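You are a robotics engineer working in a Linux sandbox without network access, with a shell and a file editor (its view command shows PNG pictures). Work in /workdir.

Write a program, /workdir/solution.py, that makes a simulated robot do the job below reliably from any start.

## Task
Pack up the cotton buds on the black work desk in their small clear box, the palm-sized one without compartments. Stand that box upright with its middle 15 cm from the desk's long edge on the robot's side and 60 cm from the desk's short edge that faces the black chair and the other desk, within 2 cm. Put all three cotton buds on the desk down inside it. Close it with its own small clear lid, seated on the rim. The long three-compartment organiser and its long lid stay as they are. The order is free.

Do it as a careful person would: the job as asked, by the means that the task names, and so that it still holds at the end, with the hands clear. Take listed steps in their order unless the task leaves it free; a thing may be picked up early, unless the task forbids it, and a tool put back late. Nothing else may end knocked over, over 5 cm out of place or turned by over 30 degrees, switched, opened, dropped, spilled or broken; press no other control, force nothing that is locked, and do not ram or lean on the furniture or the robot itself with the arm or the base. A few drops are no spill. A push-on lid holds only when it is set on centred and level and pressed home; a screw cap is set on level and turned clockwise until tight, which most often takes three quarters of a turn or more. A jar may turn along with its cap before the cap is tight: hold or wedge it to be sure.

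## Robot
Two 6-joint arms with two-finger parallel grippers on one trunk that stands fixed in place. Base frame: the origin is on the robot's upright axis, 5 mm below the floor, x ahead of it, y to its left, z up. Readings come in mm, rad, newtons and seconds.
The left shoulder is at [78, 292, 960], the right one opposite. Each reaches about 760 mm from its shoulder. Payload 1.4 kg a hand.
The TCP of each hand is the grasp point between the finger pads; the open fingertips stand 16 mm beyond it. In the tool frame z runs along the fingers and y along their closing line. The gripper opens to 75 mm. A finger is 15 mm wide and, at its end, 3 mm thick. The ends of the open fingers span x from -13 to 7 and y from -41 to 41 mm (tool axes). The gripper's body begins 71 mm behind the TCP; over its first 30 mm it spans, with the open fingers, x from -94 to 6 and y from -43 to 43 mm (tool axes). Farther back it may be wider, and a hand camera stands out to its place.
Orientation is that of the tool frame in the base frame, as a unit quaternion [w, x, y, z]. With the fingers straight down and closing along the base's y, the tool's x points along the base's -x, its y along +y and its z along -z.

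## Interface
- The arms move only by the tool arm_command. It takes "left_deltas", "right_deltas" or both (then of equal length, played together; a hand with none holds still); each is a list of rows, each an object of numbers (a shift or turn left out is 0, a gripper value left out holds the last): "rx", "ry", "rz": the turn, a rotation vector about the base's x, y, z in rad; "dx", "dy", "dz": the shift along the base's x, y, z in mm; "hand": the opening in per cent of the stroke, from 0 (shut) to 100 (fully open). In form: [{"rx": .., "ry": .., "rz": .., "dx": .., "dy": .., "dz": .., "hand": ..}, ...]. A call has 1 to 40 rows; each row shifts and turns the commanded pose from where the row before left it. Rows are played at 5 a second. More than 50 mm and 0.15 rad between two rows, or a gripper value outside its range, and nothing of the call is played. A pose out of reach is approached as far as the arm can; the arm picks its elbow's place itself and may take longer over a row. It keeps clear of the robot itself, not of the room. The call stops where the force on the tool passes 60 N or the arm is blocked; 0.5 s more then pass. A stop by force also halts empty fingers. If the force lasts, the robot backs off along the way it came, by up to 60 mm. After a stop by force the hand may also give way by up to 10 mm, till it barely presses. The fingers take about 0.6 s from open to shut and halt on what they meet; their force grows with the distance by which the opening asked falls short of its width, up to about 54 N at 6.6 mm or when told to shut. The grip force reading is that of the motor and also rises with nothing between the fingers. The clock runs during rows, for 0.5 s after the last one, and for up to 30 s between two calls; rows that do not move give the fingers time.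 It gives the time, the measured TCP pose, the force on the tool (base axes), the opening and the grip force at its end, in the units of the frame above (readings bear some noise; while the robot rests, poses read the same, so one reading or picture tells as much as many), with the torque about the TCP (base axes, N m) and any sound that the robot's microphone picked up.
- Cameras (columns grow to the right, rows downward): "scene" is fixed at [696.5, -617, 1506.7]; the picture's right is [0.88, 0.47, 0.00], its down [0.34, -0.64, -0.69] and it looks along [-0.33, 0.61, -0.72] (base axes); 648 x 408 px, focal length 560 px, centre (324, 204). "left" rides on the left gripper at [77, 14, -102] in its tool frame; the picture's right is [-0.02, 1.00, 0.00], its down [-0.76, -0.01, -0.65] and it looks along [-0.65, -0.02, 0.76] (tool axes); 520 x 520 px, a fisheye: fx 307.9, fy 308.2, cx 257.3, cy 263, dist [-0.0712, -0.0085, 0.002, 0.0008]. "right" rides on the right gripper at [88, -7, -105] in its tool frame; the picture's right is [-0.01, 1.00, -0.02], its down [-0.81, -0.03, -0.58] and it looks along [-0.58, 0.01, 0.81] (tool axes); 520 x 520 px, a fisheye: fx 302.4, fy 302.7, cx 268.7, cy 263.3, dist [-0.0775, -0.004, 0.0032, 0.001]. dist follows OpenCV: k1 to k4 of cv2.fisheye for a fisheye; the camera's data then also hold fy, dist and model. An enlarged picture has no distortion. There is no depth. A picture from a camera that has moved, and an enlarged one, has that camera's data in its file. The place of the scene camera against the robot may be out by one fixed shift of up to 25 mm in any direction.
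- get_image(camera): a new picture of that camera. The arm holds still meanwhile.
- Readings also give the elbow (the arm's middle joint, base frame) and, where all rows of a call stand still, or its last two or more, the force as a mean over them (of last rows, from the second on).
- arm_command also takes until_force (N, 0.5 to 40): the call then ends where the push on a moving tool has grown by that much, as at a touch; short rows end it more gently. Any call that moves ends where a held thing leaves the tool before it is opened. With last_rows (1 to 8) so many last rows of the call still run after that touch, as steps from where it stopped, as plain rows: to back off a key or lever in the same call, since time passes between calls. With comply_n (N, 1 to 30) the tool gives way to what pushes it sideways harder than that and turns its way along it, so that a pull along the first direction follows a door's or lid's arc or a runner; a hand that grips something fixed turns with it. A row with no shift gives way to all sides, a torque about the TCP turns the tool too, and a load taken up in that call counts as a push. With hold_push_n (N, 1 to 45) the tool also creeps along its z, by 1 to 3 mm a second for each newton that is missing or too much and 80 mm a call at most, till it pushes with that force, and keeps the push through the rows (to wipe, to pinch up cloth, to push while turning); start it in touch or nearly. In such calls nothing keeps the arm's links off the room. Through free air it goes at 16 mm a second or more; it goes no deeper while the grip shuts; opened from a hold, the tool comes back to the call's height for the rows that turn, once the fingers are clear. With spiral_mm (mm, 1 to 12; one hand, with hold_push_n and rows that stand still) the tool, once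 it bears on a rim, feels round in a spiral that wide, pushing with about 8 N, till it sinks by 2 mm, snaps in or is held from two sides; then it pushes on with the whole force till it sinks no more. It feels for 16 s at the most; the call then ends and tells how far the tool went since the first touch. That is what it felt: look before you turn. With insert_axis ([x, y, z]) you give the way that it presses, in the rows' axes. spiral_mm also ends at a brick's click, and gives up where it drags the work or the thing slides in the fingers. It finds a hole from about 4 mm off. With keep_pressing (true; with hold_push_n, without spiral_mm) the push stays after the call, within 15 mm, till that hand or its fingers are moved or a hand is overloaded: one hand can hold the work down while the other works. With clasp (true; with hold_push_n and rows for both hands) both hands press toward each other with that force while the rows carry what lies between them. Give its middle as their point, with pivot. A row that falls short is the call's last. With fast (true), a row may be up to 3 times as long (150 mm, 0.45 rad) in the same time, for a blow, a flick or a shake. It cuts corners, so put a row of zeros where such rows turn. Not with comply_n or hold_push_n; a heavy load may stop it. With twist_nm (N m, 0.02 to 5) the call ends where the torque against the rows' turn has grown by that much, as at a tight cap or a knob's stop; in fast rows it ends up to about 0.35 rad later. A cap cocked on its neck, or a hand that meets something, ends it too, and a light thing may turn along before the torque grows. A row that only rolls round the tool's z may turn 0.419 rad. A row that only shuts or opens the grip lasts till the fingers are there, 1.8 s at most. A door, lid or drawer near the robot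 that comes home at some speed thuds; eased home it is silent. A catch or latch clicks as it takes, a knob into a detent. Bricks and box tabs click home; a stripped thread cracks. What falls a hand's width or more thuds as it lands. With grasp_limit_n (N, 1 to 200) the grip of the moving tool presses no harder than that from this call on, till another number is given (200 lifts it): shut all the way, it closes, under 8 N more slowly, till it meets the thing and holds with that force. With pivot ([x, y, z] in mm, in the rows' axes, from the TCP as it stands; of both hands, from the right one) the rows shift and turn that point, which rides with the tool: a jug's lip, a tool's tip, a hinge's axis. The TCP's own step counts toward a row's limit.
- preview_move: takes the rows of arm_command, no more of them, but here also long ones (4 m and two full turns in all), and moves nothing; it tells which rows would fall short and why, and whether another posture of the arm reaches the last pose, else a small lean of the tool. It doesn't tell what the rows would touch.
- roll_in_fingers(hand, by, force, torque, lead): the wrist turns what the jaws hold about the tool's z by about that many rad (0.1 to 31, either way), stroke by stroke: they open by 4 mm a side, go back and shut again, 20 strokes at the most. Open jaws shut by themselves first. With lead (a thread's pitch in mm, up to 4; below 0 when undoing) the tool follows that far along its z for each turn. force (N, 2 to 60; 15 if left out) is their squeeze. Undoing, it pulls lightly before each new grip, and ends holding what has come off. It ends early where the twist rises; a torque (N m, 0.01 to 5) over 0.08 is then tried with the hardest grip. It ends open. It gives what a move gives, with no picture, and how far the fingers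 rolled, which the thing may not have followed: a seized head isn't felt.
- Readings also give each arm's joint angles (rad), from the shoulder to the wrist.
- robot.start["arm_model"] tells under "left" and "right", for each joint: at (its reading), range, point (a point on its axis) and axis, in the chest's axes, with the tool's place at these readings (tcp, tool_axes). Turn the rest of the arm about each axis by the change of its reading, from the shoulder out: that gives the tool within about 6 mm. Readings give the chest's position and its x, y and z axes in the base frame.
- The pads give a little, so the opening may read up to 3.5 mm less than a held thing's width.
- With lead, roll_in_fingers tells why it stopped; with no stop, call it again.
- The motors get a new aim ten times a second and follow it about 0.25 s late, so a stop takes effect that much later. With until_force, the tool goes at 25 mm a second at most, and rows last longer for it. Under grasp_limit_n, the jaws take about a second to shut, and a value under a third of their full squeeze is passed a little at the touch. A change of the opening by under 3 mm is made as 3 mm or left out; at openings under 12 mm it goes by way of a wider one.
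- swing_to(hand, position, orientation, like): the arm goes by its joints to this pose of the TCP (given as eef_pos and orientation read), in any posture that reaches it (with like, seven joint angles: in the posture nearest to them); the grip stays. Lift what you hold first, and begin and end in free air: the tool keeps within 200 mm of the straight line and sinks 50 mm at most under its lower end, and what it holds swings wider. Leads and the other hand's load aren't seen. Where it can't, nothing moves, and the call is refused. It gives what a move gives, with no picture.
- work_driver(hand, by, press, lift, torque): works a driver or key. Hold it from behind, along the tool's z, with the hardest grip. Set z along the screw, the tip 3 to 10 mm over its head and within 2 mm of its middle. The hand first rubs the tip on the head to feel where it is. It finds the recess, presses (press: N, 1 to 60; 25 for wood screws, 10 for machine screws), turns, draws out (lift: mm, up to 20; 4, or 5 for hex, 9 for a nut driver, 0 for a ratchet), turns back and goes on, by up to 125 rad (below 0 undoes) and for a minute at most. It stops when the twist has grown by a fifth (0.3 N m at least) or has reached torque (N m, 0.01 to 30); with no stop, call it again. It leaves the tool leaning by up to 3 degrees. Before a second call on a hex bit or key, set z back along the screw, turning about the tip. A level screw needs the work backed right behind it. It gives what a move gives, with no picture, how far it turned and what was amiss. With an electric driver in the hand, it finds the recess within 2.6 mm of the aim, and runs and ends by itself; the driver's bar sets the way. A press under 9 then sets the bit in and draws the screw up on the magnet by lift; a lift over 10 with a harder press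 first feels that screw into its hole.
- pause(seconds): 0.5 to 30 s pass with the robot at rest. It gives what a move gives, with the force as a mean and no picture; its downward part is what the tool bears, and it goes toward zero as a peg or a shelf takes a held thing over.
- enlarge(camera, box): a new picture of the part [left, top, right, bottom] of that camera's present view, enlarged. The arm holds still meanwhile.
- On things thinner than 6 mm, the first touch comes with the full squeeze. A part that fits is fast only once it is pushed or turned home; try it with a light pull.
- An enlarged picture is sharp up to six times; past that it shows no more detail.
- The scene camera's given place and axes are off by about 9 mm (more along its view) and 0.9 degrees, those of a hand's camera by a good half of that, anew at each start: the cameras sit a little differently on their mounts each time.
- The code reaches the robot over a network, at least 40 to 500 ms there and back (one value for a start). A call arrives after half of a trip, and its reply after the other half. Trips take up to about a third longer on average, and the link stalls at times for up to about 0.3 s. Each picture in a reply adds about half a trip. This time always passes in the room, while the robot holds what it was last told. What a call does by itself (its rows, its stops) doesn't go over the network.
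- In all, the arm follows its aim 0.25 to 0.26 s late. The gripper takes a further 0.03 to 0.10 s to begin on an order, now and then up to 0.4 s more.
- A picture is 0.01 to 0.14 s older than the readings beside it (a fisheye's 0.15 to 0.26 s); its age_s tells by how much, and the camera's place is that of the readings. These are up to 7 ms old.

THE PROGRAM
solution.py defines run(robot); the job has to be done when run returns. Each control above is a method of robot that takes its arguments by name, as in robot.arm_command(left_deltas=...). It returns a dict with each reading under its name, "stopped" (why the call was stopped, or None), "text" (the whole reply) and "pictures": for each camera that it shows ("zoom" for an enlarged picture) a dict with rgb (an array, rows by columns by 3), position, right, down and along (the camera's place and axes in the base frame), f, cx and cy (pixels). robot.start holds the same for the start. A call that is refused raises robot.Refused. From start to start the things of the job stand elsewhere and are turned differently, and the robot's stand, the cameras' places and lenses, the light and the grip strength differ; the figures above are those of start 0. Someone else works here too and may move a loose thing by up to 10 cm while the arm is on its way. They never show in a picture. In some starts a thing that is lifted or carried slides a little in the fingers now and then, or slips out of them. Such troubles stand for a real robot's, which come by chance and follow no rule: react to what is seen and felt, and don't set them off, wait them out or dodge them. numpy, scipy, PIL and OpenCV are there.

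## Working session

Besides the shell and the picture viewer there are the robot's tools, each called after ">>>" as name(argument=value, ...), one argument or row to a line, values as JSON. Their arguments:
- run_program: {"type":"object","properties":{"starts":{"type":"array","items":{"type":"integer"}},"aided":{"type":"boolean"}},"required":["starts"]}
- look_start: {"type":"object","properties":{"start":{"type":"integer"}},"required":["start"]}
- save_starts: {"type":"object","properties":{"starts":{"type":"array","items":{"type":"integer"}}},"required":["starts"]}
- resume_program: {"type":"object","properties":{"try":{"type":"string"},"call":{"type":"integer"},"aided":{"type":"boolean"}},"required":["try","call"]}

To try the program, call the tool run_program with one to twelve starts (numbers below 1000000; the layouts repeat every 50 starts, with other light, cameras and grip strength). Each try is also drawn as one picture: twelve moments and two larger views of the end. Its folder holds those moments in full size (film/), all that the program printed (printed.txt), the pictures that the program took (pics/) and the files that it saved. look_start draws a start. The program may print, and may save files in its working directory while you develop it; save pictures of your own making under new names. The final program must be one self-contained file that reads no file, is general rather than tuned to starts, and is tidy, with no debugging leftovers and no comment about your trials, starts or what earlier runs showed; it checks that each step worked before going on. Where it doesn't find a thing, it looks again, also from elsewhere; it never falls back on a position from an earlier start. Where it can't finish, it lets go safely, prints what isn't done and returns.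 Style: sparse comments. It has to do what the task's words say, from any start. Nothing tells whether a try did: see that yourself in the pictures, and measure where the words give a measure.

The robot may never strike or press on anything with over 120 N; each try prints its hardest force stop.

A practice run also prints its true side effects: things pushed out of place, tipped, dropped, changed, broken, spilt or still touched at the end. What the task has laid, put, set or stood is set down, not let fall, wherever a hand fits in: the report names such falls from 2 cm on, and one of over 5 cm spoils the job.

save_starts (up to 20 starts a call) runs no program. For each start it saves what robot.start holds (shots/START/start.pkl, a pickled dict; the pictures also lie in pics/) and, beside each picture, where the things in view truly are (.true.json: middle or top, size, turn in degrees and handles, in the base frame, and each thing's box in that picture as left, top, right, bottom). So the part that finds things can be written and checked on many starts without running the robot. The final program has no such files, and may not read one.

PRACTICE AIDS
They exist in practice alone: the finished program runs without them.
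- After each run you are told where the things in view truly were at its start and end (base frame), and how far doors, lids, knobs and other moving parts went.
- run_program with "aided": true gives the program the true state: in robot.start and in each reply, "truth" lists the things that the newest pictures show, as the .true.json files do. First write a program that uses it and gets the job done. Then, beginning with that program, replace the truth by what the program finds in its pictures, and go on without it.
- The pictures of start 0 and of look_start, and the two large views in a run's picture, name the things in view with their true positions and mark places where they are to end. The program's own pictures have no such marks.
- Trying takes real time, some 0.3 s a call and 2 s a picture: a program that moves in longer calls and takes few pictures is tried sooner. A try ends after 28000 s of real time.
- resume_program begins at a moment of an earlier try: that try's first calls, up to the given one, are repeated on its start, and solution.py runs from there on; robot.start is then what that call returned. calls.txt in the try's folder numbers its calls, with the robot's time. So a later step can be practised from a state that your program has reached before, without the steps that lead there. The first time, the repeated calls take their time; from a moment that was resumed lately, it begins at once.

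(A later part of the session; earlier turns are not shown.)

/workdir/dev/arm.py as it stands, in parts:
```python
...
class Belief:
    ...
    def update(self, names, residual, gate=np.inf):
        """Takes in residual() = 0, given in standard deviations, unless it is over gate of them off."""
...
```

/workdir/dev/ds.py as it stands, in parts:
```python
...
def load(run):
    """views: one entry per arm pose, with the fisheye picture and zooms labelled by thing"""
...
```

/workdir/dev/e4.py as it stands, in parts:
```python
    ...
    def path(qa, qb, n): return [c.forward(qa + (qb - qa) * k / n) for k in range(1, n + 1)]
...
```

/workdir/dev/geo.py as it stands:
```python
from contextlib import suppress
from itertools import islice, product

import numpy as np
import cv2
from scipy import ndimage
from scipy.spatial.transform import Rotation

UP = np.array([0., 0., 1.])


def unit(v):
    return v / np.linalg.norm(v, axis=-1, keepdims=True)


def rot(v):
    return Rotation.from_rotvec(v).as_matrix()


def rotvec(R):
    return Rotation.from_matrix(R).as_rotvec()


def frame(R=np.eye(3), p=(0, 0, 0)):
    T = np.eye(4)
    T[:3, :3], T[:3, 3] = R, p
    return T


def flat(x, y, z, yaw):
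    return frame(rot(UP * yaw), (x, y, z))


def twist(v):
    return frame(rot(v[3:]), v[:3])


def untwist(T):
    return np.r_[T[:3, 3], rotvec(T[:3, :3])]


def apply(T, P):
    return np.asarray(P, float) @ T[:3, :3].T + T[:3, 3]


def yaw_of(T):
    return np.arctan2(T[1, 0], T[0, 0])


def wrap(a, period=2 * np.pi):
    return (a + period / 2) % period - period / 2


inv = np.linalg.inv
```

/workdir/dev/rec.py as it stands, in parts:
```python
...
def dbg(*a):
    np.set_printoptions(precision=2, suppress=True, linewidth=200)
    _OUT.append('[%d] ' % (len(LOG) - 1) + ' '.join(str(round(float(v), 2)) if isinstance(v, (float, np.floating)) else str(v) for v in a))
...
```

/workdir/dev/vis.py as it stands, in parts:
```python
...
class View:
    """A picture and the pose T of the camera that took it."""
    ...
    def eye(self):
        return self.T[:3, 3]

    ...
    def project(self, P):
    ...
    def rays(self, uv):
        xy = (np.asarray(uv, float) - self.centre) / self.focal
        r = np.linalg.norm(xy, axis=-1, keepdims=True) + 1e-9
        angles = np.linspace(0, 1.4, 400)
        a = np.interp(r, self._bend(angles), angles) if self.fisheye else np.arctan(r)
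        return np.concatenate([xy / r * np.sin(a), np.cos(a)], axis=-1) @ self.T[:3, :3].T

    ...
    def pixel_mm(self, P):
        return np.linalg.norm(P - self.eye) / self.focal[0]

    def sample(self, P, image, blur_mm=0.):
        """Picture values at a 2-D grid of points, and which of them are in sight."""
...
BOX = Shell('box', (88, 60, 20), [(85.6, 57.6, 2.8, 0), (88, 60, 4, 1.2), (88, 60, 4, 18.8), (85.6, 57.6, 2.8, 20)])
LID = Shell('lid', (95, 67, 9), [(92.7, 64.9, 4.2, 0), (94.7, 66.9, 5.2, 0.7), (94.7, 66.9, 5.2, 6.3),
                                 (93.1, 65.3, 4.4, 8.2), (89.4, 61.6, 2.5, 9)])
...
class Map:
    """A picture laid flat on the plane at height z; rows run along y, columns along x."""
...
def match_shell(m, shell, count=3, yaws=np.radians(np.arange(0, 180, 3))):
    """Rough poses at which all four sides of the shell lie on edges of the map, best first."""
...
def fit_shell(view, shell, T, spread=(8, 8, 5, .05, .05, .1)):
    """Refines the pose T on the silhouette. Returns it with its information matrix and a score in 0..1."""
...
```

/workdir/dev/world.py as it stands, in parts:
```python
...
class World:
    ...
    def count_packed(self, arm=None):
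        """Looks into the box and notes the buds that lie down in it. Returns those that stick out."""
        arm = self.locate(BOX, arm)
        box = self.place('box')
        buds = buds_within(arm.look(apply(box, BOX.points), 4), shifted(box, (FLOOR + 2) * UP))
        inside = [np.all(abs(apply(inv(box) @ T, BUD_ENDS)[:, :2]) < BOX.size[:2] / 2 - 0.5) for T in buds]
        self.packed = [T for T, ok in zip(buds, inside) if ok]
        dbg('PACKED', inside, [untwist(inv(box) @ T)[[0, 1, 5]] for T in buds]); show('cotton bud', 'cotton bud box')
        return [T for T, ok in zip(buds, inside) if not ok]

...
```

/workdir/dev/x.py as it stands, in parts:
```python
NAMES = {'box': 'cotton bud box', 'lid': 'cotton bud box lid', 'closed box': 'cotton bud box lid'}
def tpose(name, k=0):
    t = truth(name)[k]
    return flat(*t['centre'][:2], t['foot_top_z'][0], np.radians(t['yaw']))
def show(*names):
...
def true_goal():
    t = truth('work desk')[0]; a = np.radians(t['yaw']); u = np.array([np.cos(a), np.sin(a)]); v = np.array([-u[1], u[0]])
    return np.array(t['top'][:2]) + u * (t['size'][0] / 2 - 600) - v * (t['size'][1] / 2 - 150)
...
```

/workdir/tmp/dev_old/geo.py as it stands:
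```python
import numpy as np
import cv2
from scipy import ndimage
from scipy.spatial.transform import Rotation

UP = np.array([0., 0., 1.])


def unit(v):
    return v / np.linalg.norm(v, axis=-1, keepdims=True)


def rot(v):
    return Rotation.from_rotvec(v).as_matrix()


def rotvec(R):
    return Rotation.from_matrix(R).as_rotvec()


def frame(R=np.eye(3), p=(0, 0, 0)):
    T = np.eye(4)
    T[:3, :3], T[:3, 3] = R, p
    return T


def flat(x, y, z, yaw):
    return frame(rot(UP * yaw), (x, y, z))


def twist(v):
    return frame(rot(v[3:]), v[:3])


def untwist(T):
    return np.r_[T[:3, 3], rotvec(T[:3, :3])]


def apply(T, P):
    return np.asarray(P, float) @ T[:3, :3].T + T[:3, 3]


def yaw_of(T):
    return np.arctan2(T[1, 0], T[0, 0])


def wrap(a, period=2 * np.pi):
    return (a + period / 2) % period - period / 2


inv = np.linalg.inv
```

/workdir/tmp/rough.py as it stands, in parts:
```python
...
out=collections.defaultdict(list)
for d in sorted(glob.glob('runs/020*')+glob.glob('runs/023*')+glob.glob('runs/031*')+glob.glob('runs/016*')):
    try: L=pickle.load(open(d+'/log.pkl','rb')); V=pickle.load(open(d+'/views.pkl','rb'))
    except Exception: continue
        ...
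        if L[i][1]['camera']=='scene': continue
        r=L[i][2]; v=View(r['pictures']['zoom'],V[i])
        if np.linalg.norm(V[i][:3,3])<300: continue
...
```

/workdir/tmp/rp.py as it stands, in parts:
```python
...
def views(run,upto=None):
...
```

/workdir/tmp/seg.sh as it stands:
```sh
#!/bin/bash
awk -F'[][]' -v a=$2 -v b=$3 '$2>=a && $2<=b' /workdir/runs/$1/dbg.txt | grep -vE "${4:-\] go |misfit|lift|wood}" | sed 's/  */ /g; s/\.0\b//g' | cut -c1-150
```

View /workdir/tmp/a.png

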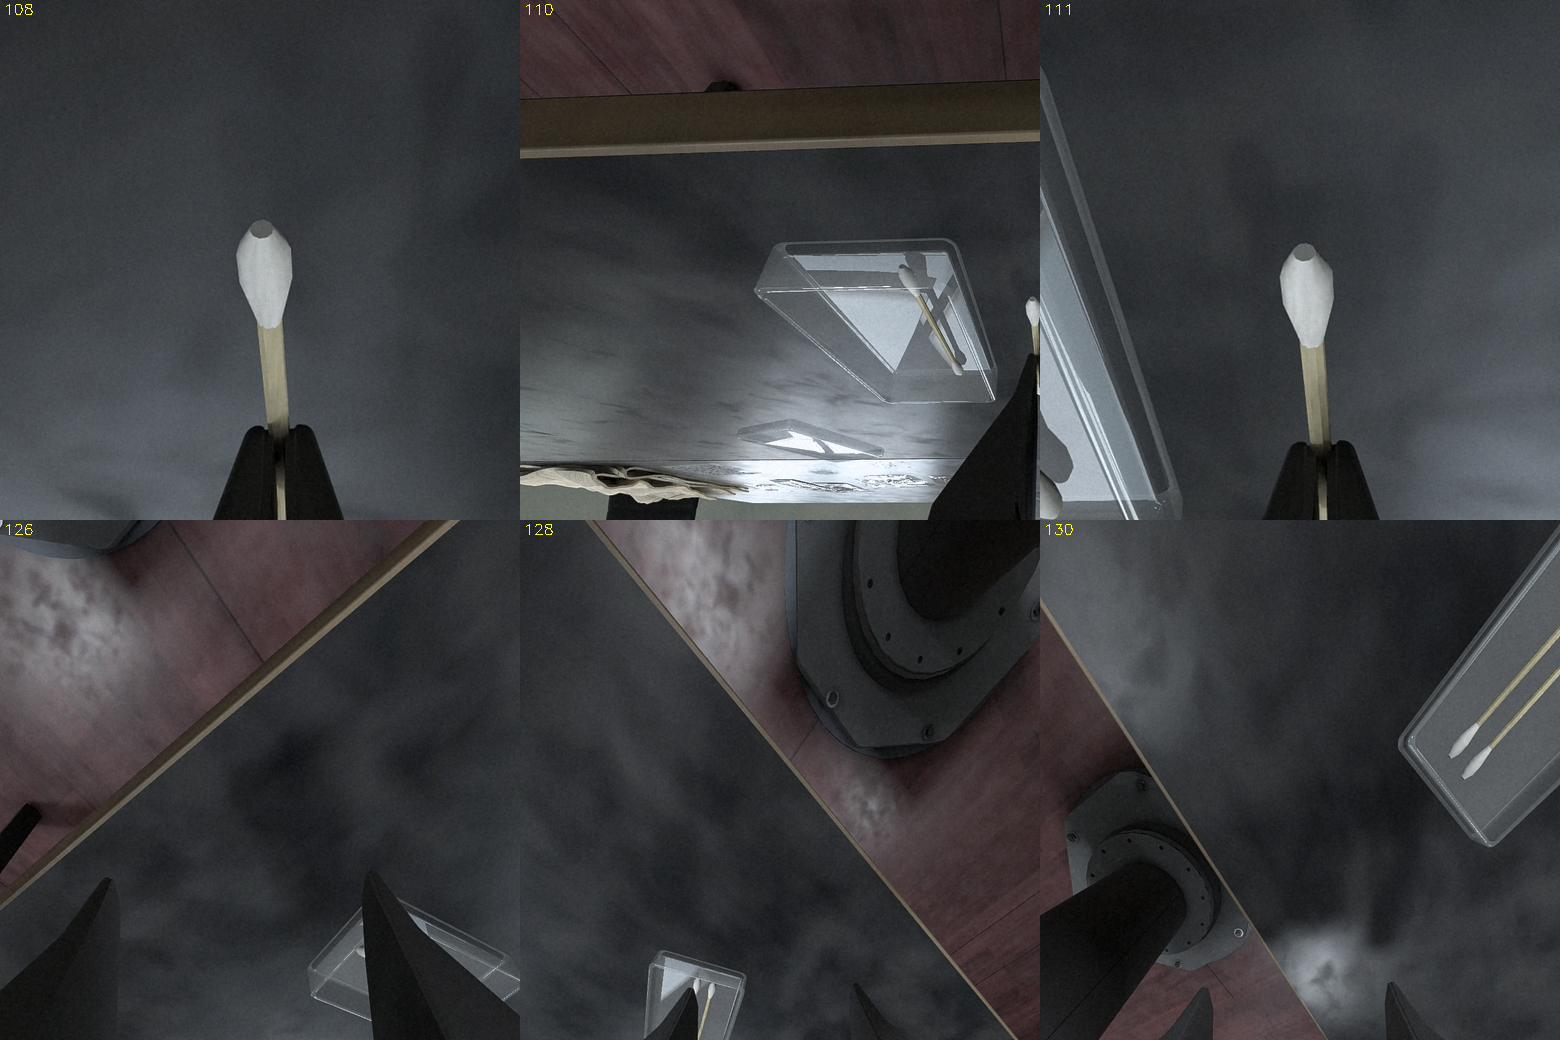

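```bash
cd /workdir && cat > tmp/feat.py <<'EOF'
import sys,pickle,glob,re,numpy as np,builtins
builtins.dbg=lambda *a:None
sys.path.insert(0,'dev')
from vis import *
cv2.setNumThreads(1)
def feats(view,shell,S):
    S,info,score=fit_shell(view,shell,fit_shell(view,shell,S)[0])
    X,normal,off,support,seen=fit_shell.dbg
    r=apply(inv(S),X)[:,:2]/shell.size[:2]
    side=np.where(abs(r[:,0])>abs(r[:,1]),r[:,0]>0,2+(r[:,1]>0))
    sides=sorted(support[side==k].sum()/max(1,seen[side==k].sum()) if seen[side==k].sum()>5 else 0.01 for k in range(4))
    g,_=view.sample(X[:,None]+np.array([-1.2,-.7,1.2,2.5])[:,None]*normal[:,None],view.grey,0.2)
    c=np.log(g+15); c=(c[:,:2].mean(1)-c[:,2:].mean(1))[seen]
    return S,dict(score=score,sides=sides,seen=seen.mean(),con=np.percentile(c,[25,50]) if len(c) else [0,0],steep=-unit(S[:3,3]-view.eye)[2],dist=np.linalg.norm(S[:3,3]-view.eye))
out=[]
runs=sorted(glob.glob('runs/020*')+glob.glob('runs/023*')+glob.glob('runs/031*')+glob.glob('runs/035*'))[int(sys.argv[1])::2]
for d in runs:
    try: L=pickle.load(open(d+'/log.pkl','rb')); V=pickle.load(open(d+'/views.pkl','rb'))
    except Exception: continue
    for m in re.finditer(r'\[(\d+)\] see (left|right) (box|lid)',open(d+'/dbg.txt').read()):
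        i=int(m[1]); shell=BOX if m[3]=='box' else LID
        if i not in V: continue
        r=L[i][2]; v=View(r['pictures']['zoom'],V[i]); tr={t['name']:t for t in r['truth']}
        if 'work desk' not in tr: continue
        z=tr['work desk']['top'][2]
        b,l=tr.get('cotton bud box'),tr.get('cotton bud box lid')
        if b and l and np.linalg.norm(np.subtract(b['centre'],l['centre'])[:2])<70 and (shell is BOX or l['tilt']>7): continue
        t=b if shell is BOX else l
        bx=np.reshape(L[i][1]['box'],(2,2)); w=View(L[0][2]['pictures'][m[2]],V[i]); ray=w.rays(bx.mean(0)); P=v.eye+ray*(z-v.eye[2])/min(ray[2],-.3)
        if t: T=flat(*t['centre'][:2],t['centre'][2]-shell.size[2]/2,np.radians(t['yaw']))
        near=t and np.linalg.norm((T[:3,3]-P)[:2])<70
        if near: P=T[:3,3]
        M=Map(v,P[2],P[:2]-90,P[:2]+90,2.)
        c=match_shell(M,shell,3)+([(-1,T)] if near else [])
        for ms,S in c:
            S,f=feats(v,shell,S); f.update(run=d[5:],i=i,shell=m[3],match=ms,err=np.linalg.norm((S-T)[:2,3]) if t else 999,yerr=abs(wrap(yaw_of(S)-yaw_of(T),np.pi)) if t else 9,
              other=min([np.linalg.norm(S[:2,3]-u['centre'][:2]) for n,u in tr.items() if u is not t and n in('cotton bud box','cotton bud box lid','nail sticker sheet')]+[999]))
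            out.append(f)
pickle.dump(out,open('tmp/feat%s.pkl'%sys.argv[1],'wb'))
EOF
export OMP_NUM_THREADS=1 OPENBLAS_NUM_THREADS=1; time (python3 tmp/feat.py 0 & python3 tmp/feat.py 1; wait)
cat > tmp/feat2.py <<'EOF'
import pickle,numpy as np
np.set_printoptions(precision=2,suppress=True,linewidth=200)
F=sum((pickle.load(open('tmp/feat%d.pkl'%k,'rb')) for k in (0,1)),[])
good=[f for f in F if f['match']<0]; goodm=[f for f in F if f['match']>0 and f['err']<12 and f['yerr']<.1]; bad=[f for f in F if f['match']>0 and (f['err']>40 or f['yerr']>.3) and f['other']>35]
print(len(good),len(goodm),len(bad))
for n,g in dict(score=lambda f:f['score'],s0=lambda f:f['sides'][0],s1=lambda f:f['sides'][1],con25=lambda f:f['con'][0],con50=lambda f:f['con'][1],seen=lambda f:f['seen']).items():
    print(n,'good',np.percentile([g(f) for f in good],[0,1,3,10,50]),'bad',np.percentile([g(f) for f in bad],[50,90,97,99,100]))
print('match',np.percentile([f['match'] for f in goodm],[0,1,3,10,50]),np.percentile([f['match'] for f in bad],[50,90,97,99,100]))
def pr(f): print(f['run'],f['i'],f['shell'],np.array([f['score'],f['match'],*f['sides'],*f['con'],f['seen'],f['steep']]),round(f['dist']),round(f['err']))
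for f in sorted(bad,key=lambda f:-f['score'])[:14]: pr(f)
print()
for f in sorted(good,key=lambda f:f['score'])[:22]: pr(f)
EOF
python3 tmp/feat2.py
```

```text
605 601 370
score good [0.14 0.33 0.4  0.49 0.77] bad [0.3  0.4  0.44 0.47 0.54]
s0 good [0.07 0.08 0.12 0.22 0.69] bad [0.15 0.22 0.25 0.27 0.39]
s1 good [0.1  0.18 0.28 0.52 0.75] bad [0.22 0.3  0.37 0.45 0.5 ]
con25 good [-0.14 -0.03 -0.01  0.02  0.48] bad [-0.01  0.01  0.02  0.04  0.08]
con50 good [0.01 0.03 0.1  0.22 0.6 ] bad [0.03 0.06 0.18 0.32 0.45]
seen good [1. 1. 1. 1. 1.] bad [1. 1. 1. 1. 1.]
match [0.28 0.5  0.67 0.86 0.96] [0.29 0.37 0.41 0.46 0.47]
023_start1 139 box [0.54 0.47 0.39 0.44 0.61 0.73 0.04 0.14 1.   0.65] 143 15
031_start5 49 box [0.5  0.29 0.01 0.23 0.31 0.79 0.08 0.2  0.57 0.97] 186 85
020_start25 251 lid [0.48 0.45 0.25 0.45 0.62 0.68 0.01 0.25 0.78 0.89] 129 42
020_start8 23 box [0.47 0.26 0.13 0.5  0.5  0.84 0.02 0.1  1.   0.97] 201 44
020_start1 133 box [ 0.47  0.46  0.2   0.41  0.48  0.72 -0.02  0.05  1.    0.88] 185 42
035_start10 130 box [ 0.46  0.32  0.22  0.33  0.37  0.85 -0.04  0.08  0.91  0.9 ] 203 180
020_start1 124 box [ 0.46  0.43  0.16  0.41  0.48  0.74 -0.02  0.03  1.    0.88] 186 42
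020_start0 87 box [ 0.46  0.29  0.21  0.42  0.44  0.76 -0.03  0.03  1.    0.99] 158 40
023_start1 269 lid [ 0.46  0.37  0.21  0.23  0.6   0.78 -0.    0.05  1.    0.93] 157 20
035_start1 124 box [ 0.45  0.34  0.24  0.3   0.41  0.75 -0.02  0.03  1.    0.81] 186 44
035_start10 126 box [ 0.45  0.26  0.01  0.47  0.57  0.8  -0.07  0.07  0.5   0.96] 172 200
035_start10 148 box [0.44 0.38 0.24 0.28 0.36 0.82 0.01 0.06 1.   0.97] 184 184
020_start1 164 box [ 0.44  0.3   0.26  0.27  0.46  0.83 -0.03  0.01  1.    0.98] 165 38
023_start15 157 lid [0.44 0.35 0.16 0.24 0.64 0.77 0.   0.05 1.   0.99] 183 18

020_start25 42 lid [ 0.14 -1.    0.09  0.12  0.14  0.22 -0.01  0.01  1.    0.67] 349 2
020_start1 256 lid [ 0.25 -1.    0.11  0.17  0.33  0.47 -0.03  0.03  1.    0.85] 171 2
020_start1 242 lid [ 0.25 -1.    0.11  0.17  0.32  0.5  -0.03  0.03  1.    0.85] 171 2
020_start8 107 box [ 0.26 -1.    0.09  0.21  0.26  0.59  0.    0.03  1.    0.9 ] 251 6
035_start9 84 box [ 0.31 -1.    0.15  0.25  0.47  0.47 -0.01  0.03  1.    0.97] 187 3
035_start9 93 box [ 0.32 -1.    0.2   0.25  0.34  0.52 -0.02  0.04  1.    0.98] 194 2
035_start9 91 box [ 0.33 -1.    0.12  0.2   0.57  0.59 -0.    0.04  1.    0.96] 200 4
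020_start25 251 lid [ 0.35 -1.    0.22  0.25  0.36  0.66 -0.    0.06  1.    0.79] 166 1
020_start8 284 box [ 0.35 -1.    0.11  0.18  0.63  0.66 -0.    0.02  1.    0.89] 193 3
020_start8 269 box [ 0.35 -1.    0.13  0.18  0.61  0.65 -0.    0.04  1.    0.9 ] 200 3
020_start8 255 box [ 0.36 -1.    0.12  0.21  0.63  0.65 -0.    0.03  1.    0.89] 196 3
020_start8 298 box [ 0.36 -1.    0.11  0.24  0.61  0.66  0.    0.03  1.    0.89] 195 5
035_start4 17 box [ 0.37 -1.    0.16  0.27  0.62  0.64 -0.02  0.02  1.    0.96] 294 4
020_start8 313 box [ 0.38 -1.    0.13  0.24  0.64  0.67 -0.    0.03  1.    0.89] 197 4
020_start27 32 box [ 0.38 -1.    0.08  0.3   0.58  0.72 -0.02  0.12  1.    0.89] 179 1
031_start4 17 box [ 0.38 -1.    0.15  0.31  0.61  0.62 -0.02  0.02  1.    0.96] 294 3
020_start25 213 lid [ 0.39 -1.    0.17  0.38  0.54  0.54  0.01  0.11  1.    0.87] 174 4
023_start27 32 box [ 0.39 -1.    0.07  0.32  0.58  0.76 -0.01  0.13  1.    0.88] 173 1
035_start9 89 box [ 0.4  -1.    0.2   0.3   0.6   0.64  0.01  0.17  1.    0.97] 248 4
035_start6 83 box [ 0.4  -1.    0.08  0.52  0.52  0.58  0.01  0.16  1.    0.97] 187 3
020_start25 207 lid [ 0.41 -1.    0.16  0.41  0.56  0.61  0.01  0.07  1.    0.88] 171 4
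020_start27 70 box [ 0.41 -1.    0.08  0.31  0.61  0.79 -0.01  0.11  1.    0.89] 201 1
real	5m13.120s
user	10m1.739s
sys	0m1.041s
```

```bash
cd /workdir && cat >> tmp/feat2.py <<'EOF'
print('--')
for f in F:
    if f['run']=='035_start10' and f['i']==110: pr(f)
print('mid')
for f in F:
    if f['match']>0.45 and (12<f['err']<40 or f['err']<12 and f['yerr']>.1) and f['score']>.42: pr(f)
print('low match')
for f in sorted(goodm,key=lambda f:f['match'])[:14]: pr(f)
print('low score')
for f in sorted(goodm,key=lambda f:f['score'])[:14]: pr(f)
EOF
python3 tmp/feat2.py | sed -n '/^--/,$p'
```

```text
--
035_start10 110 box [0.82 0.54 0.81 0.81 0.83 0.84 0.13 0.27 1.   0.57] 158 2
035_start10 110 box [0.52 0.48 0.29 0.48 0.62 0.63 0.01 0.12 1.   0.65] 139 31
035_start10 110 box [ 0.42  0.45  0.12  0.52  0.59  0.6  -0.07  0.03  1.    0.59] 151 21
035_start10 110 box [ 0.82 -1.    0.81  0.81  0.83  0.84  0.13  0.27  1.    0.57] 158 2
mid
020_start0 65 box [0.44 0.58 0.19 0.4  0.59 0.61 0.01 0.1  1.   0.94] 185 23
020_start0 67 box [ 0.43  0.54  0.18  0.49  0.52  0.55 -0.    0.07  1.    0.86] 187 23
020_start0 89 box [0.43 0.49 0.18 0.42 0.56 0.6  0.   0.11 1.   0.86] 174 22
020_start0 100 box [ 0.48  0.57  0.17  0.5   0.56  0.67 -0.02  0.4   1.    0.79] 160 18
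020_start0 119 box [ 0.49  0.58  0.17  0.54  0.58  0.66 -0.01  0.4   1.    0.79] 156 19
020_start0 150 box [ 0.49  0.58  0.15  0.55  0.63  0.64 -0.02  0.38  1.    0.78] 157 19
020_start15 69 box [ 0.48  0.55  0.25  0.5   0.51  0.64 -0.01  0.15  1.    0.78] 148 22
020_start15 101 box [ 0.42  0.52  0.16  0.4   0.46  0.67 -0.    0.11  1.    0.93] 201 18
023_start1 72 box [0.51 0.54 0.22 0.5  0.57 0.72 0.01 0.19 1.   0.8 ] 170 19
023_start1 96 box [ 0.5   0.52  0.2   0.43  0.62  0.73 -0.01  0.06  1.    0.85] 179 32
023_start1 98 box [ 0.5   0.52  0.22  0.4   0.62  0.74 -0.01  0.07  1.    0.87] 178 29
023_start1 101 box [0.51 0.59 0.23 0.45 0.6  0.72 0.   0.08 1.   0.86] 244 32
023_start1 103 box [ 0.52  0.49  0.19  0.45  0.69  0.8  -0.    0.12  1.    0.96] 192 26
023_start1 107 box [ 0.51  0.51  0.22  0.46  0.63  0.7  -0.01  0.17  1.    0.84] 158 25
023_start1 139 box [0.47 0.53 0.43 0.44 0.49 0.58 0.04 0.31 1.   0.61] 137 24
023_start1 139 box [0.54 0.47 0.39 0.44 0.61 0.73 0.04 0.14 1.   0.65] 143 15
023_start27 101 box [ 0.46  0.46  0.1   0.49  0.6   0.68 -0.01  0.17  1.    0.84] 176 14
023_start27 138 box [0.53 0.54 0.28 0.49 0.63 0.64 0.01 0.42 1.   0.81] 156 29
023_start27 197 box [0.55 0.47 0.36 0.49 0.64 0.67 0.02 0.34 1.   0.75] 153 28
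031_start15 58 box [ 0.53  0.55  0.24  0.56  0.63  0.69 -0.01  0.18  1.    0.85] 160 19
031_start15 106 box [0.43 0.52 0.25 0.4  0.54 0.59 0.04 0.21 1.   0.75] 165 20
035_start10 92 box [0.83 0.96 0.82 0.84 0.85 0.85 0.51 0.57 1.   0.87] 255 14
035_start10 110 box [0.52 0.48 0.29 0.48 0.62 0.63 0.01 0.12 1.   0.65] 139 31
035_start10 110 box [ 0.42  0.45  0.12  0.52  0.59  0.6  -0.07  0.03  1.    0.59] 151 21
035_start10 160 box [0.53 0.59 0.27 0.56 0.58 0.68 0.02 0.15 1.   0.85] 168 19
035_start10 192 box [0.42 0.51 0.22 0.41 0.51 0.59 0.   0.08 1.   0.87] 220 20
035_start10 216 box [0.43 0.52 0.22 0.47 0.51 0.56 0.   0.08 1.   0.87] 224 21
035_start6 61 box [ 0.46  0.49  0.14  0.47  0.55  0.66 -0.    0.25  1.    0.77] 151 23
035_start9 61 box [0.44 0.68 0.22 0.3  0.54 0.63 0.01 0.31 1.   0.76] 156 23
035_start9 61 box [0.44 0.55 0.2  0.23 0.64 0.72 0.04 0.16 1.   0.79] 147 31
035_start9 73 box [ 0.55  0.71  0.15  0.62  0.7   0.72 -0.02  0.23  1.    0.88] 171 16
035_start9 84 box [0.71 0.94 0.69 0.7  0.72 0.75 0.51 0.6  1.   0.96] 192 17
035_start9 106 box [ 0.46  0.54  0.19  0.46  0.59  0.63 -0.01  0.21  1.    0.82] 150 24
035_start9 106 box [ 0.43  0.46  0.28  0.43  0.44  0.54 -0.    0.11  1.    0.73] 166 26
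035_start9 128 box [ 0.48  0.54  0.17  0.49  0.59  0.66 -0.    0.21  1.    0.82] 151 24
035_start9 216 box [0.42 0.47 0.24 0.41 0.51 0.53 0.   0.11 1.   0.73] 167 26
035_start9 238 box [ 0.45  0.59  0.18  0.48  0.48  0.65 -0.    0.3   1.    0.84] 146 22
035_start9 238 box [0.44 0.5  0.25 0.46 0.53 0.55 0.   0.11 1.   0.75] 163 25
035_start9 265 box [ 0.48  0.6   0.24  0.49  0.52  0.66 -0.    0.28  1.    0.85] 146 23
035_start9 287 box [ 0.47  0.57  0.25  0.44  0.56  0.63 -0.01  0.29  1.    0.82] 148 24
035_start9 287 box [ 0.45  0.47  0.27  0.43  0.51  0.58 -0.    0.1   1.    0.73] 165 25
035_start9 309 box [ 0.48  0.53  0.22  0.5   0.56  0.62 -0.    0.24  1.    0.82] 150 24
020_start1 71 box [0.51 0.53 0.2  0.52 0.58 0.73 0.   0.2  1.   0.8 ] 168 19
020_start1 157 box [ 0.52  0.46  0.21  0.52  0.62  0.72 -0.    0.07  1.    0.89] 183 34
020_start1 164 box [0.53 0.47 0.21 0.5  0.67 0.74 0.01 0.08 1.   0.9 ] 183 31
020_start25 32 box [0.56 0.58 0.14 0.65 0.67 0.73 0.01 0.33 1.   0.92] 166 15
020_start25 42 lid [0.6  0.59 0.21 0.68 0.72 0.72 0.14 0.26 1.   0.61] 363 32
020_start25 56 box [0.55 0.62 0.2  0.59 0.68 0.72 0.01 0.27 1.   0.89] 169 17
020_start25 68 box [0.87 0.95 0.85 0.87 0.87 0.89 0.46 0.51 1.   0.87] 190 17
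020_start25 94 box [ 0.51  0.59  0.07  0.55  0.7   0.71 -0.01  0.19  1.    0.82] 159 21
020_start25 116 box [ 0.5   0.56  0.09  0.55  0.65  0.69 -0.01  0.18  1.    0.8 ] 159 22
020_start25 135 box [0.49 0.45 0.2  0.45 0.57 0.65 0.01 0.14 1.   0.62] 137 29
020_start25 150 box [0.44 0.53 0.25 0.44 0.5  0.57 0.01 0.07 1.   0.83] 204 25
020_start25 207 lid [0.5  0.48 0.31 0.47 0.5  0.69 0.02 0.1  1.   0.91] 155 30
020_start8 55 box [ 0.48  0.46  0.16  0.47  0.56  0.67 -0.02  0.22  1.    0.82] 152 19
020_start8 107 box [0.9  0.98 0.82 0.89 0.93 0.94 0.46 0.53 1.   0.87] 254 17
020_start8 109 box [ 0.49  0.47  0.16  0.54  0.57  0.72 -0.02  0.21  1.    0.96] 187 21
023_start15 69 box [ 0.49  0.54  0.24  0.51  0.53  0.64 -0.02  0.15  1.    0.78] 148 22
023_start15 82 box [ 0.53  0.51  0.17  0.64  0.67  0.73 -0.01  0.22  1.    0.89] 165 16
023_start15 98 box [ 0.44  0.47  0.1   0.45  0.59  0.65 -0.    0.09  1.    0.94] 255 20
031_start1 90 box [0.51 0.51 0.24 0.49 0.56 0.69 0.01 0.11 1.   0.74] 184 19
031_start1 141 lid [ 0.56  0.48  0.29  0.42  0.7   0.74 -0.01  0.09  1.    0.87] 149 25
031_start1 143 lid [ 0.46  0.48  0.16  0.34  0.58  0.67 -0.    0.08  1.    0.88] 143 23
031_start1 155 lid [ 0.56  0.48  0.31  0.45  0.67  0.71 -0.    0.09  1.    0.87] 141 24
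031_start1 157 lid [ 0.47  0.48  0.16  0.34  0.62  0.66 -0.01  0.09  1.    0.88] 147 22
031_start4 51 box [0.5  0.54 0.18 0.51 0.66 0.67 0.02 0.16 1.   0.83] 163 19
035_start1 97 box [ 0.5   0.55  0.17  0.44  0.64  0.74 -0.01  0.11  1.    0.88] 182 28
035_start1 100 box [ 0.49  0.59  0.16  0.43  0.61  0.75 -0.    0.07  1.    0.86] 240 30
035_start1 102 box [0.53 0.46 0.21 0.49 0.66 0.8  0.02 0.16 1.   0.96] 189 25
035_start1 117 box [0.52 0.52 0.17 0.54 0.6  0.74 0.   0.16 1.   0.78] 144 23
035_start4 61 box [0.48 0.48 0.16 0.48 0.64 0.64 0.01 0.16 1.   0.82] 149 19
035_start4 73 box [0.42 0.6  0.21 0.49 0.5  0.6  0.01 0.1  1.   0.86] 180 19
035_start4 73 box [ 0.53  0.55  0.18  0.55  0.69  0.71 -0.    0.23  1.    0.9 ] 173 15
035_start4 106 box [0.47 0.46 0.21 0.43 0.61 0.65 0.01 0.16 1.   0.8 ] 166 21
035_start4 126 box [ 0.44  0.48  0.18  0.5   0.58  0.64 -0.    0.08  1.    0.58] 166 18
035_start7 111 box [ 0.45  0.46  0.11  0.45  0.5   0.69 -0.01  0.19  1.    0.79] 156 20
035_start7 130 box [0.44 0.49 0.18 0.51 0.51 0.61 0.01 0.08 1.   0.72] 173 20
035_start7 130 box [ 0.49  0.48  0.15  0.52  0.58  0.72 -0.01  0.27  1.    0.8 ] 154 20
035_start7 152 box [0.42 0.46 0.12 0.51 0.52 0.58 0.   0.07 1.   0.7 ] 176 20
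035_start7 152 box [ 0.46  0.45  0.12  0.42  0.52  0.71 -0.01  0.2   1.    0.78] 156 20
low match
023_start1 223 box [0.61 0.28 0.27 0.52 0.62 0.84 0.02 0.15 1.   0.63] 194 2
020_start8 145 box [0.74 0.31 0.57 0.71 0.78 0.84 0.07 0.15 1.   0.51] 150 1
020_start25 135 box [0.82 0.4  0.76 0.79 0.85 0.88 0.13 0.18 1.   0.54] 155 5
035_start6 127 box [0.8  0.48 0.78 0.78 0.79 0.86 0.12 0.24 1.   0.54] 173 3
020_start1 339 lid [0.89 0.49 0.79 0.92 0.93 0.95 0.61 0.72 1.   0.92] 166 5
020_start8 158 lid [ 0.63  0.5   0.54  0.59  0.67  0.69 -0.01  0.07  1.    0.57] 193 4
020_start8 35 lid [0.63 0.5  0.5  0.5  0.7  0.82 0.07 0.16 1.   0.68] 309 3
035_start10 110 box [0.82 0.54 0.81 0.81 0.83 0.84 0.13 0.27 1.   0.57] 158 2
020_start25 26 box [0.61 0.56 0.19 0.69 0.75 0.76 0.03 0.49 1.   0.91] 252 12
035_start4 126 box [0.79 0.6  0.71 0.76 0.82 0.88 0.18 0.3  1.   0.57] 171 2
035_start1 137 box [0.8  0.61 0.74 0.8  0.81 0.85 0.15 0.24 1.   0.59] 150 1
031_start4 137 lid [0.63 0.62 0.49 0.61 0.67 0.77 0.08 0.15 1.   0.68] 233 5
031_start4 135 lid [0.59 0.63 0.33 0.55 0.75 0.77 0.14 0.25 1.   0.73] 289 5
023_start1 139 box [0.81 0.64 0.78 0.79 0.84 0.85 0.14 0.23 1.   0.58] 151 2
low score
020_start1 301 lid [ 0.43  0.9   0.18  0.18  0.59  0.72 -0.02  0.5   1.    0.87] 155 11
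020_start0 242 lid [0.44 0.95 0.15 0.41 0.47 0.7  0.17 0.36 1.   0.76] 175 3
020_start1 242 lid [0.44 0.94 0.21 0.32 0.64 0.64 0.01 0.55 1.   0.86] 161 10
020_start1 256 lid [0.44 0.93 0.21 0.35 0.62 0.64 0.02 0.56 1.   0.86] 161 10
020_start0 271 lid [0.46 0.95 0.2  0.32 0.58 0.73 0.16 0.43 1.   0.78] 183 3
020_start0 285 lid [0.46 0.94 0.19 0.34 0.6  0.71 0.18 0.42 1.   0.78] 183 4
020_start0 257 lid [0.49 0.95 0.34 0.4  0.62 0.65 0.18 0.49 1.   0.77] 180 4
035_start4 183 lid [0.52 0.95 0.34 0.5  0.6  0.6  0.44 0.54 1.   0.82] 187 4
035_start4 206 lid [0.55 0.96 0.42 0.5  0.58 0.64 0.42 0.54 1.   0.81] 180 3
020_start1 197 lid [0.55 0.9  0.15 0.41 0.72 0.8  0.06 0.36 1.   0.96] 152 4
020_start0 221 lid [0.56 0.94 0.11 0.61 0.7  0.72 0.29 0.57 1.   0.81] 181 4
035_start4 191 lid [0.56 0.95 0.34 0.58 0.59 0.71 0.47 0.58 1.   0.81] 177 2
035_start4 204 lid [0.57 0.96 0.37 0.52 0.63 0.73 0.4  0.54 1.   0.8 ] 175 3
035_start4 193 lid [0.57 0.96 0.36 0.57 0.61 0.66 0.47 0.6  1.   0.82] 182 2
```

```bash
cd /workdir && cat > tmp/lie.py <<'EOF'
import sys,pickle,glob,re,numpy as np,builtins
builtins.dbg=lambda *a:None
sys.path.insert(0,'dev')
from vis import *
cv2.setNumThreads(1)
np.set_printoptions(precision=2,suppress=True,linewidth=200)
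H=list(product((-1,0,1),repeat=2))
def rest(sx,sy): return frame(rot((-sy*.085,sx*.057,0)),(0,0,15+2.5*(abs(sx)+abs(sy))))
out=[]
runs=sorted(glob.glob('runs/024*')+glob.glob('runs/025*')+glob.glob('runs/031*')+glob.glob('runs/035*')+glob.glob('runs/020*'))[int(sys.argv[1])::2]
for d in runs:
    L=pickle.load(open(d+'/log.pkl','rb')); V=pickle.load(open(d+'/views.pkl','rb')); n=0
    for m in re.finditer(r'\[(\d+)\] see (left|right) lid',open(d+'/dbg.txt').read()):
        i=int(m[1])
        if i not in V: continue
        r=L[i][2]; v=View(r['pictures']['zoom'],V[i]); tr={t['name']:t for t in r['truth']}
        b,l=tr.get('cotton bud box'),tr.get('cotton bud box lid')
        if not(b and l) or np.linalg.norm(np.subtract(b['centre'],l['centre'])[:2])>12 or l['tilt']>7: continue
        n+=1
        if n>24: break
        T=flat(*l['centre'][:2],b['foot_top_z'][0]-1.3,np.radians(l['yaw'])); off=-apply(inv(T),b['centre'])[:2]
        M=Map(v,T[2,3]+17,T[:2,3]-85,T[:2,3]+85,2.); c=match_shell(M,LID,1,yaw_of(T)+np.radians(np.arange(-9,10,3)))
        if not c: continue
        S=c[0][1]; S[2,3]-=17
        sc=[]
        for h in H:
            sp=(5,5,1,.01,.01,.1)
            A=fit_shell(v,LID,S@rest(*h),sp)[0]; A=flat(*A[:2,3],S[2,3],yaw_of(A))@rest(*h)
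            sc.append(fit_shell(v,LID,A,sp)[2])
        out.append(dict(run=d[5:],i=i,off=off,tilt=l['tilt'],top=l['foot_top_z'][1]-b['foot_top_z'][0],sc=np.array(sc),steep=-unit(S[:3,3]-v.eye)[2],px=v.pixel_mm(S[:3,3])))
pickle.dump(out,open('tmp/lie%s.pkl'%sys.argv[1],'wb'))
EOF
export OMP_NUM_THREADS=1 OPENBLAS_NUM_THREADS=1; time (python3 tmp/lie.py 0 & python3 tmp/lie.py 1; wait)
cat > tmp/lie2.py <<'EOF'
import pickle,numpy as np,itertools,collections
np.set_printoptions(precision=2,suppress=True,linewidth=200)
H=list(itertools.product((-1,0,1),repeat=2))
F=sum((pickle.load(open('tmp/lie%d.pkl'%k,'rb')) for k in (0,1)),[])
C=collections.defaultdict(list); n=0
for f in F:
    t=f['tilt']; sg=lambda o:(np.sign(o),) if abs(o)>1.6 else (-1,1)
    ok=[(0,0)] if t<=1 else [(s,0) for s in sg(f['off'][0])] if t<=3 else [(0,s) for s in sg(f['off'][1])] if t<=5 and f['top']<32 else list(itertools.product(sg(f['off'][0]),sg(f['off'][1])))
    m=np.array([h in ok for h in H]); mg=f['sc'][m].max()-f['sc'][~m].max()
    C[t].append((mg,f['sc'][m].max()-f['sc'][4],f['sc'][m].max()))
    if mg<0 and n<12: n+=1; print(f['run'],f['i'],f['off'].round(),t,f['sc'],round(f['steep'],2),round(f['px'],2))
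for t in sorted(C): a=np.array(C[t]); print(t,len(a),'margin',np.percentile(a[:,0],[0,10,50]),'vs seated',np.percentile(a[:,1],[0,10,50]),'score',np.percentile(a[:,2],[0,10,50]))
EOF
python3 tmp/lie2.py
```

```text
020_start0 215 [0. 2.] 5 [0.33 0.55 0.61 0.36 0.64 0.63 0.46 0.47 0.48] 0.85 0.37
020_start0 255 [0. 1.] 5 [0.41 0.63 0.59 0.56 0.62 0.61 0.43 0.46 0.5 ] 0.85 0.46
020_start0 269 [0. 1.] 5 [0.41 0.6  0.55 0.54 0.6  0.58 0.41 0.46 0.49] 0.83 0.44
020_start0 308 [0. 2.] 5 [0.33 0.51 0.51 0.52 0.58 0.56 0.25 0.41 0.57] 0.77 0.52
020_start0 312 [0. 2.] 5 [0.43 0.6  0.53 0.45 0.57 0.57 0.39 0.47 0.53] 0.94 0.37
024_start1 138 [ 0. -1.] 5 [0.66 0.65 0.5  0.78 0.8  0.65 0.64 0.68 0.58] 0.97 0.56
024_start4 114 [4. 6.] 6 [0.42 0.39 0.39 0.38 0.36 0.42 0.59 0.43 0.52] 0.93 0.56
024_start4 116 [4. 6.] 6 [0.41 0.35 0.39 0.37 0.35 0.36 0.58 0.41 0.51] 0.93 0.44
024_start4 160 [5. 5.] 6 [0.37 0.38 0.48 0.37 0.31 0.45 0.44 0.31 0.43] 0.97 0.42
024_start4 181 [5. 6.] 6 [0.42 0.34 0.37 0.42 0.39 0.44 0.4  0.38 0.32] 0.88 0.4
025_start4 121 [1. 1.] 2 [0.3  0.4  0.43 0.37 0.44 0.47 0.41 0.39 0.34] 0.84 0.44
025_start4 133 [1. 1.] 2 [0.28 0.4  0.45 0.43 0.46 0.5  0.38 0.4  0.54] 0.82 0.5
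0 29 margin [-0.28 -0.04  0.11] vs seated [0. 0. 0.] score [0.45 0.61 0.72]
1 4 margin [-0.01 -0.01  0.  ] vs seated [0. 0. 0.] score [0.66 0.68 0.74]
2 25 margin [-0.15 -0.13  0.  ] vs seated [-0.07 -0.05  0.01] score [0.4  0.41 0.61]
3 82 margin [-0.16 -0.07  0.09] vs seated [-0.05  0.06  0.13] score [0.41 0.51 0.71]
4 4 margin [0.   0.02 0.09] vs seated [0.07 0.08 0.1 ] score [0.64 0.65 0.69]
5 52 margin [-0.03 -0.02  0.06] vs seated [-0.02 -0.01  0.06] score [0.49 0.55 0.62]
6 46 margin [-0.11 -0.06  0.05] vs seated [-0.06  0.12  0.2 ] score [0.32 0.49 0.63]
real	3m24.345s
user	5m45.852s
sys	0m0.769s
```

```bash
cd /workdir && cat > tmp/ov.py <<'EOF'
import sys,pickle,glob,re,numpy as np,builtins
builtins.dbg=lambda *a:None
sys.path.insert(0,'dev')
from vis import *
np.set_printoptions(precision=2,suppress=True,linewidth=200)
def rest(sx,sy): return frame(rot((-sy*.085,sx*.057,0)),(0,0,15+2.5*(abs(sx)+abs(sy))))
ims=[]
for a in sys.argv[1:]:
    run,i,sx,sy=a.split(','); i=int(i); d='runs/'+run
    L=pickle.load(open(d+'/log.pkl','rb')); V=pickle.load(open(d+'/views.pkl','rb'))
    r=L[i][2]; v=View(r['pictures']['zoom'],V[i]); tr={t['name']:t for t in r['truth']}
    b,l=tr.get('cotton bud box'),tr.get('cotton bud box lid')
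    T=flat(*l['centre'][:2],b['foot_top_z'][0]-1.3,np.radians(l['yaw']))
    M=Map(v,T[2,3]+17,T[:2,3]-85,T[:2,3]+85,2.); S=match_shell(M,LID,1,yaw_of(T)+np.radians(np.arange(-9,10,3)))[0][1]; S[2,3]-=17
    A=S@rest(int(sx),int(sy))
    for _ in range(2): A,_,sc=fit_shell(v,LID,A)
    print(a,sc,untwist(inv(T)@A)*(1,1,1,57,57,57))
    X,n,off,sup,seen=fit_shell.dbg; uv=v.project(X); lo=(uv.min(0)-25).astype(int).clip(0); hi=(uv.max(0)+25).astype(int); k=900/max(hi-lo)
    im=np.uint8(np.clip((v.rgb[lo[1]:hi[1],lo[0]:hi[0],::-1]/200)**.8*255,0,255)); im=cv2.resize(im,None,fx=k,fy=k,interpolation=cv2.INTER_CUBIC)
    for p,s in zip(uv[::2],sup[::2]): cv2.circle(im,tuple(np.int32((p-lo+.5)*k)),1,(0,int(255*s),int(255*(1-s))),-1)
    ims.append(cv2.copyMakeBorder(im,0,905-im.shape[0],0,905-im.shape[1],0))
cv2.imwrite('tmp/a.png',np.hstack(ims))
EOF
python3 tmp/ov.py 035_start4,206,0,1 025_start4,133,1,0
```

```text
035_start4,206,0,1 0.5480621422861667 [ 1.35 -2.92 18.64 -5.81  0.24  1.05]
025_start4,133,1,0 0.5775902963340668 [ 1.55  1.29 17.09 -4.62  3.07 -1.43]
```

View /workdir/tmp/a.png

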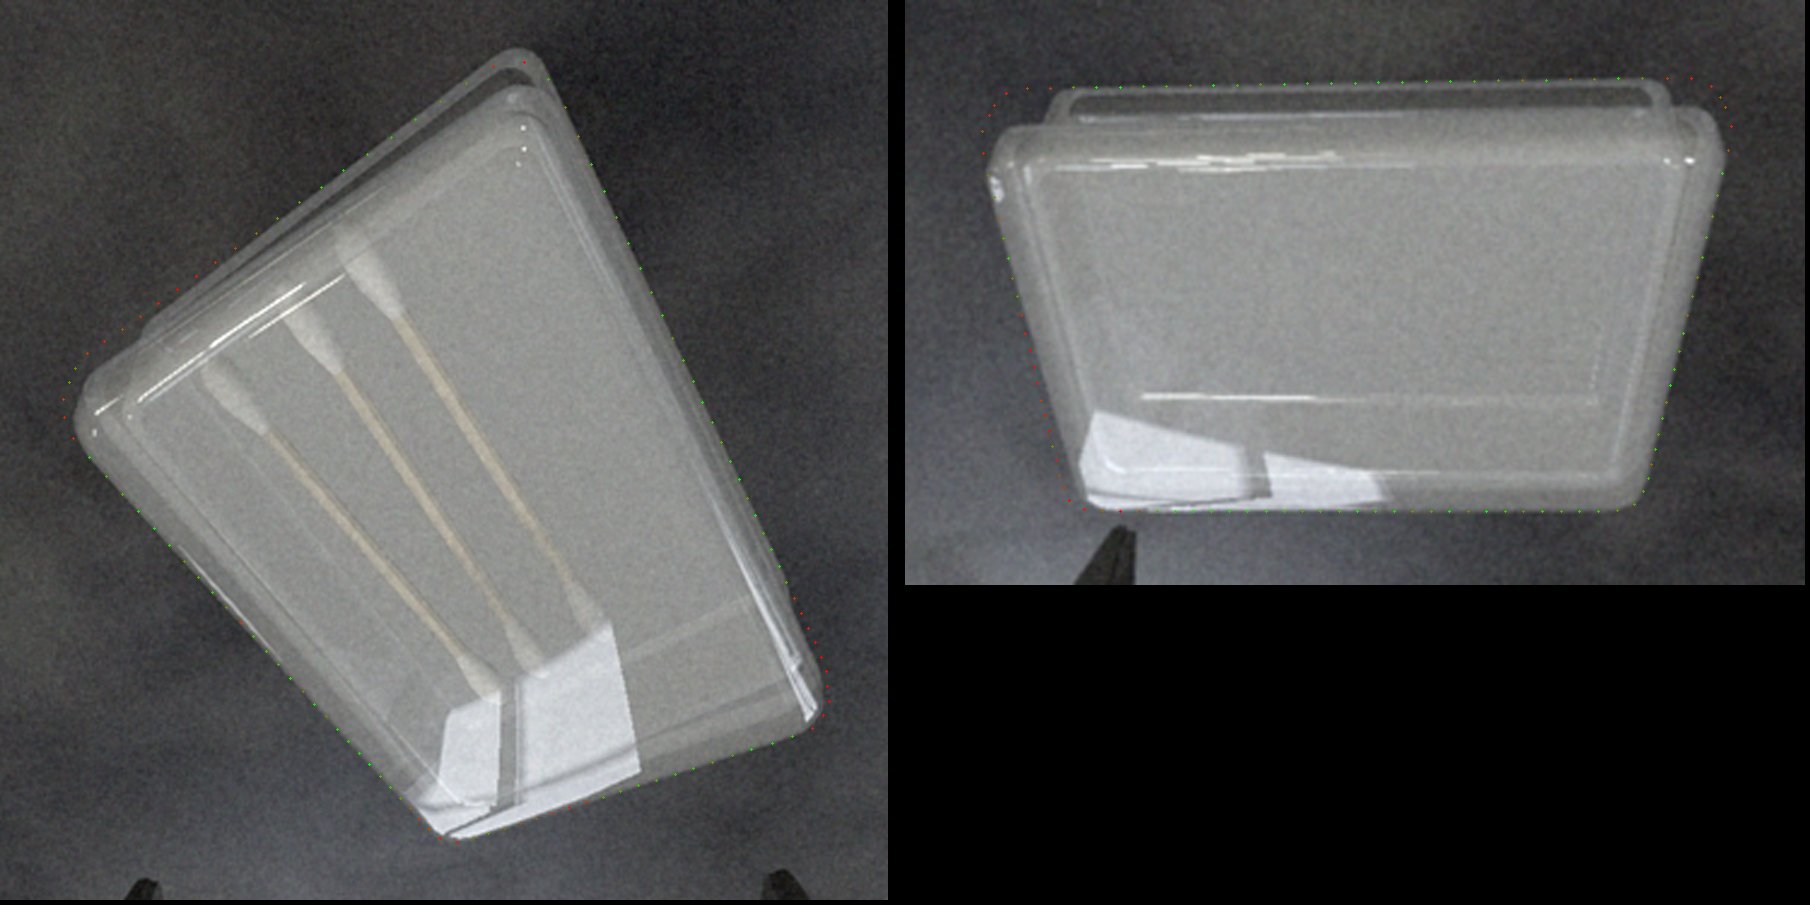

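```bash
cd /workdir && grep -h "   in " runs/035*/dbg.txt runs/020*/dbg.txt runs/023*/dbg.txt | sed 's/  */ /g' | awk -F'[][]' '{print $4}' | awk '{printf "%.0f ",$3}'; echo; grep -h "TAKE" runs/035*/dbg.txt runs/031*/dbg.txt | sed 's/  */ /g' | cut -d' ' -f3-6 | tr '\n' ';'; echo; grep -h REACH runs/*/dbg.txt | grep -o "short by [0-9.]* mm and [0-9.]* rad" | sort | uniq | tr '\n' ';' | sed 's/short by //g' | cut -c1-700; grep -h REACH runs/*/dbg.txt | sed 's/[0-9.]\+/N/g' | sort | uniq -c | cut -c1-250
```

```text
-18 -19 -18 -18 -4 -19 -18 -17 -18 -19 -19 -18 -18 -18 -19 -17 -17 -18 -18 -19 -18 -18 -19 -18 -17 -20 -20 -19 -19 -19 -18 -19 -17 -18 -18 -19 -19 -18 -19 -19 -19 
box right 0.1 59.7;lid right 0.3 66.8;box right 0.1 59.7;box right 0.3 59.7;lid right 0.3 66.7;box right 0.1 59.8;lid right 0.1 66.6;box right 0.1 59.6;lid right 0.1 66.6;box right 0.1 59.8;lid right 0.1 66.6;box right 0.1 59.8;box right 0.2 59.8;lid right 0.3 66.8;box right 0.2 59.6;lid right 0.2 66.8;box right 0.3 59.7;lid right 0.3 1.8;lid right 0.3 66.7;box right 0.1 59.8;lid right 0.1 66.6;
0.0 mm and 0.052 rad;0.0 mm and 0.07 rad;10.0 mm and 0.0 rad;11.0 mm and 0.0 rad;12.0 mm and 0.0 rad;12.0 mm and 0.017 rad;13.0 mm and 0.0 rad;14.0 mm and 0.017 rad;14.0 mm and 0.105 rad;15.0 mm and 0.035 rad;15.0 mm and 0.105 rad;16.0 mm and 0.0 rad;16.0 mm and 0.017 rad;16.0 mm and 0.035 rad;16.0 mm and 0.105 rad;16.0 mm and 0.122 rad;17.0 mm and 0.0 rad;17.0 mm and 0.035 rad;17.0 mm and 0.105 rad;18.0 mm and 0.0 rad;18.0 mm and 0.035 rad;18.0 mm and 0.105 rad;19.0 mm and 0.0 rad;19.0 mm and 0.035 rad;19.0 mm and 0.105 rad;20.0 mm and 0.0 rad;20.0 mm and 0.017 rad;20.0 mm and 0.105 rad;21.0 mm and 0.0 rad;21.0 mm and 0.087 rad;21.0 mm and 0.105 rad;23.0 mm and 0.035 rad;24.0 mm and 0.0 rad
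     12 [N] REACH left hand out of reach, approached as far as the arm can: row N (row N: joint N at its end (N is at the shoulder); short by N mm and N rad)
     10 [N] REACH left hand out of reach, approached as far as the arm can: row N (row N: the arm can't take that pose from this posture; short by N mm and N rad)
     30 [N] REACH right hand out of reach, approached as far as the arm can: row N (row N: joint N at its end (N is at the shoulder); short by N mm and N rad)
      3 [N] REACH right hand out of reach, approached as far as the arm can: row N (row N: the arm can't take that pose from this posture; short by N mm and N rad)
     52 [N] REACH right hand out of reach, approached as far as the arm can: row N (row N: the arm would meet the other arm; short by N mm and N rad)
```

```bash
cd /workdir && python3 - <<'EOF'
import pickle,numpy as np
L=pickle.load(open('/workdir/runs/035_start10/log.pkl','rb'))
for i in (116,117,119,120,123): print(i,[l for l in L[i][2]['text'].split('\n') if not l.startswith(('left_','right_','chest','t:'))], {k:v for k,v in L[i][1].items() if 'deltas' not in k})
print(L[117][1]['left_deltas'][0])
EOF
```

```text
116 ["left joints allow a turn about the tool's z of: [2.793, -1.396]"] {}
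117 ["left hand out of reach, approached as far as the arm can: row 1 (row 1: the arm can't take that pose from this posture; short by 0.0 mm and 0.052 rad)", "left joints allow a turn about the tool's z of: [2.793, -1.396]"] {'grasp_limit_n': 200}
119 ["left joints allow a turn about the tool's z of: [1.92, -2.094]"] {}
120 ["left hand out of reach, approached as far as the arm can: row 1 (row 1: the arm can't take that pose from this posture; short by 0.0 mm and 0.07 rad)", "left joints allow a turn about the tool's z of: [1.92, -2.094]"] {'grasp_limit_n': 200}
123 ["left joints allow a turn about the tool's z of: [1.92, -2.094]"] {'grasp_limit_n': 200}
{'dx': 0.0, 'dy': 0.0, 'dz': 0.0, 'rx': 0.0, 'ry': 0.0, 'rz': 0.0, 'hand': 17.333333333333332}
```

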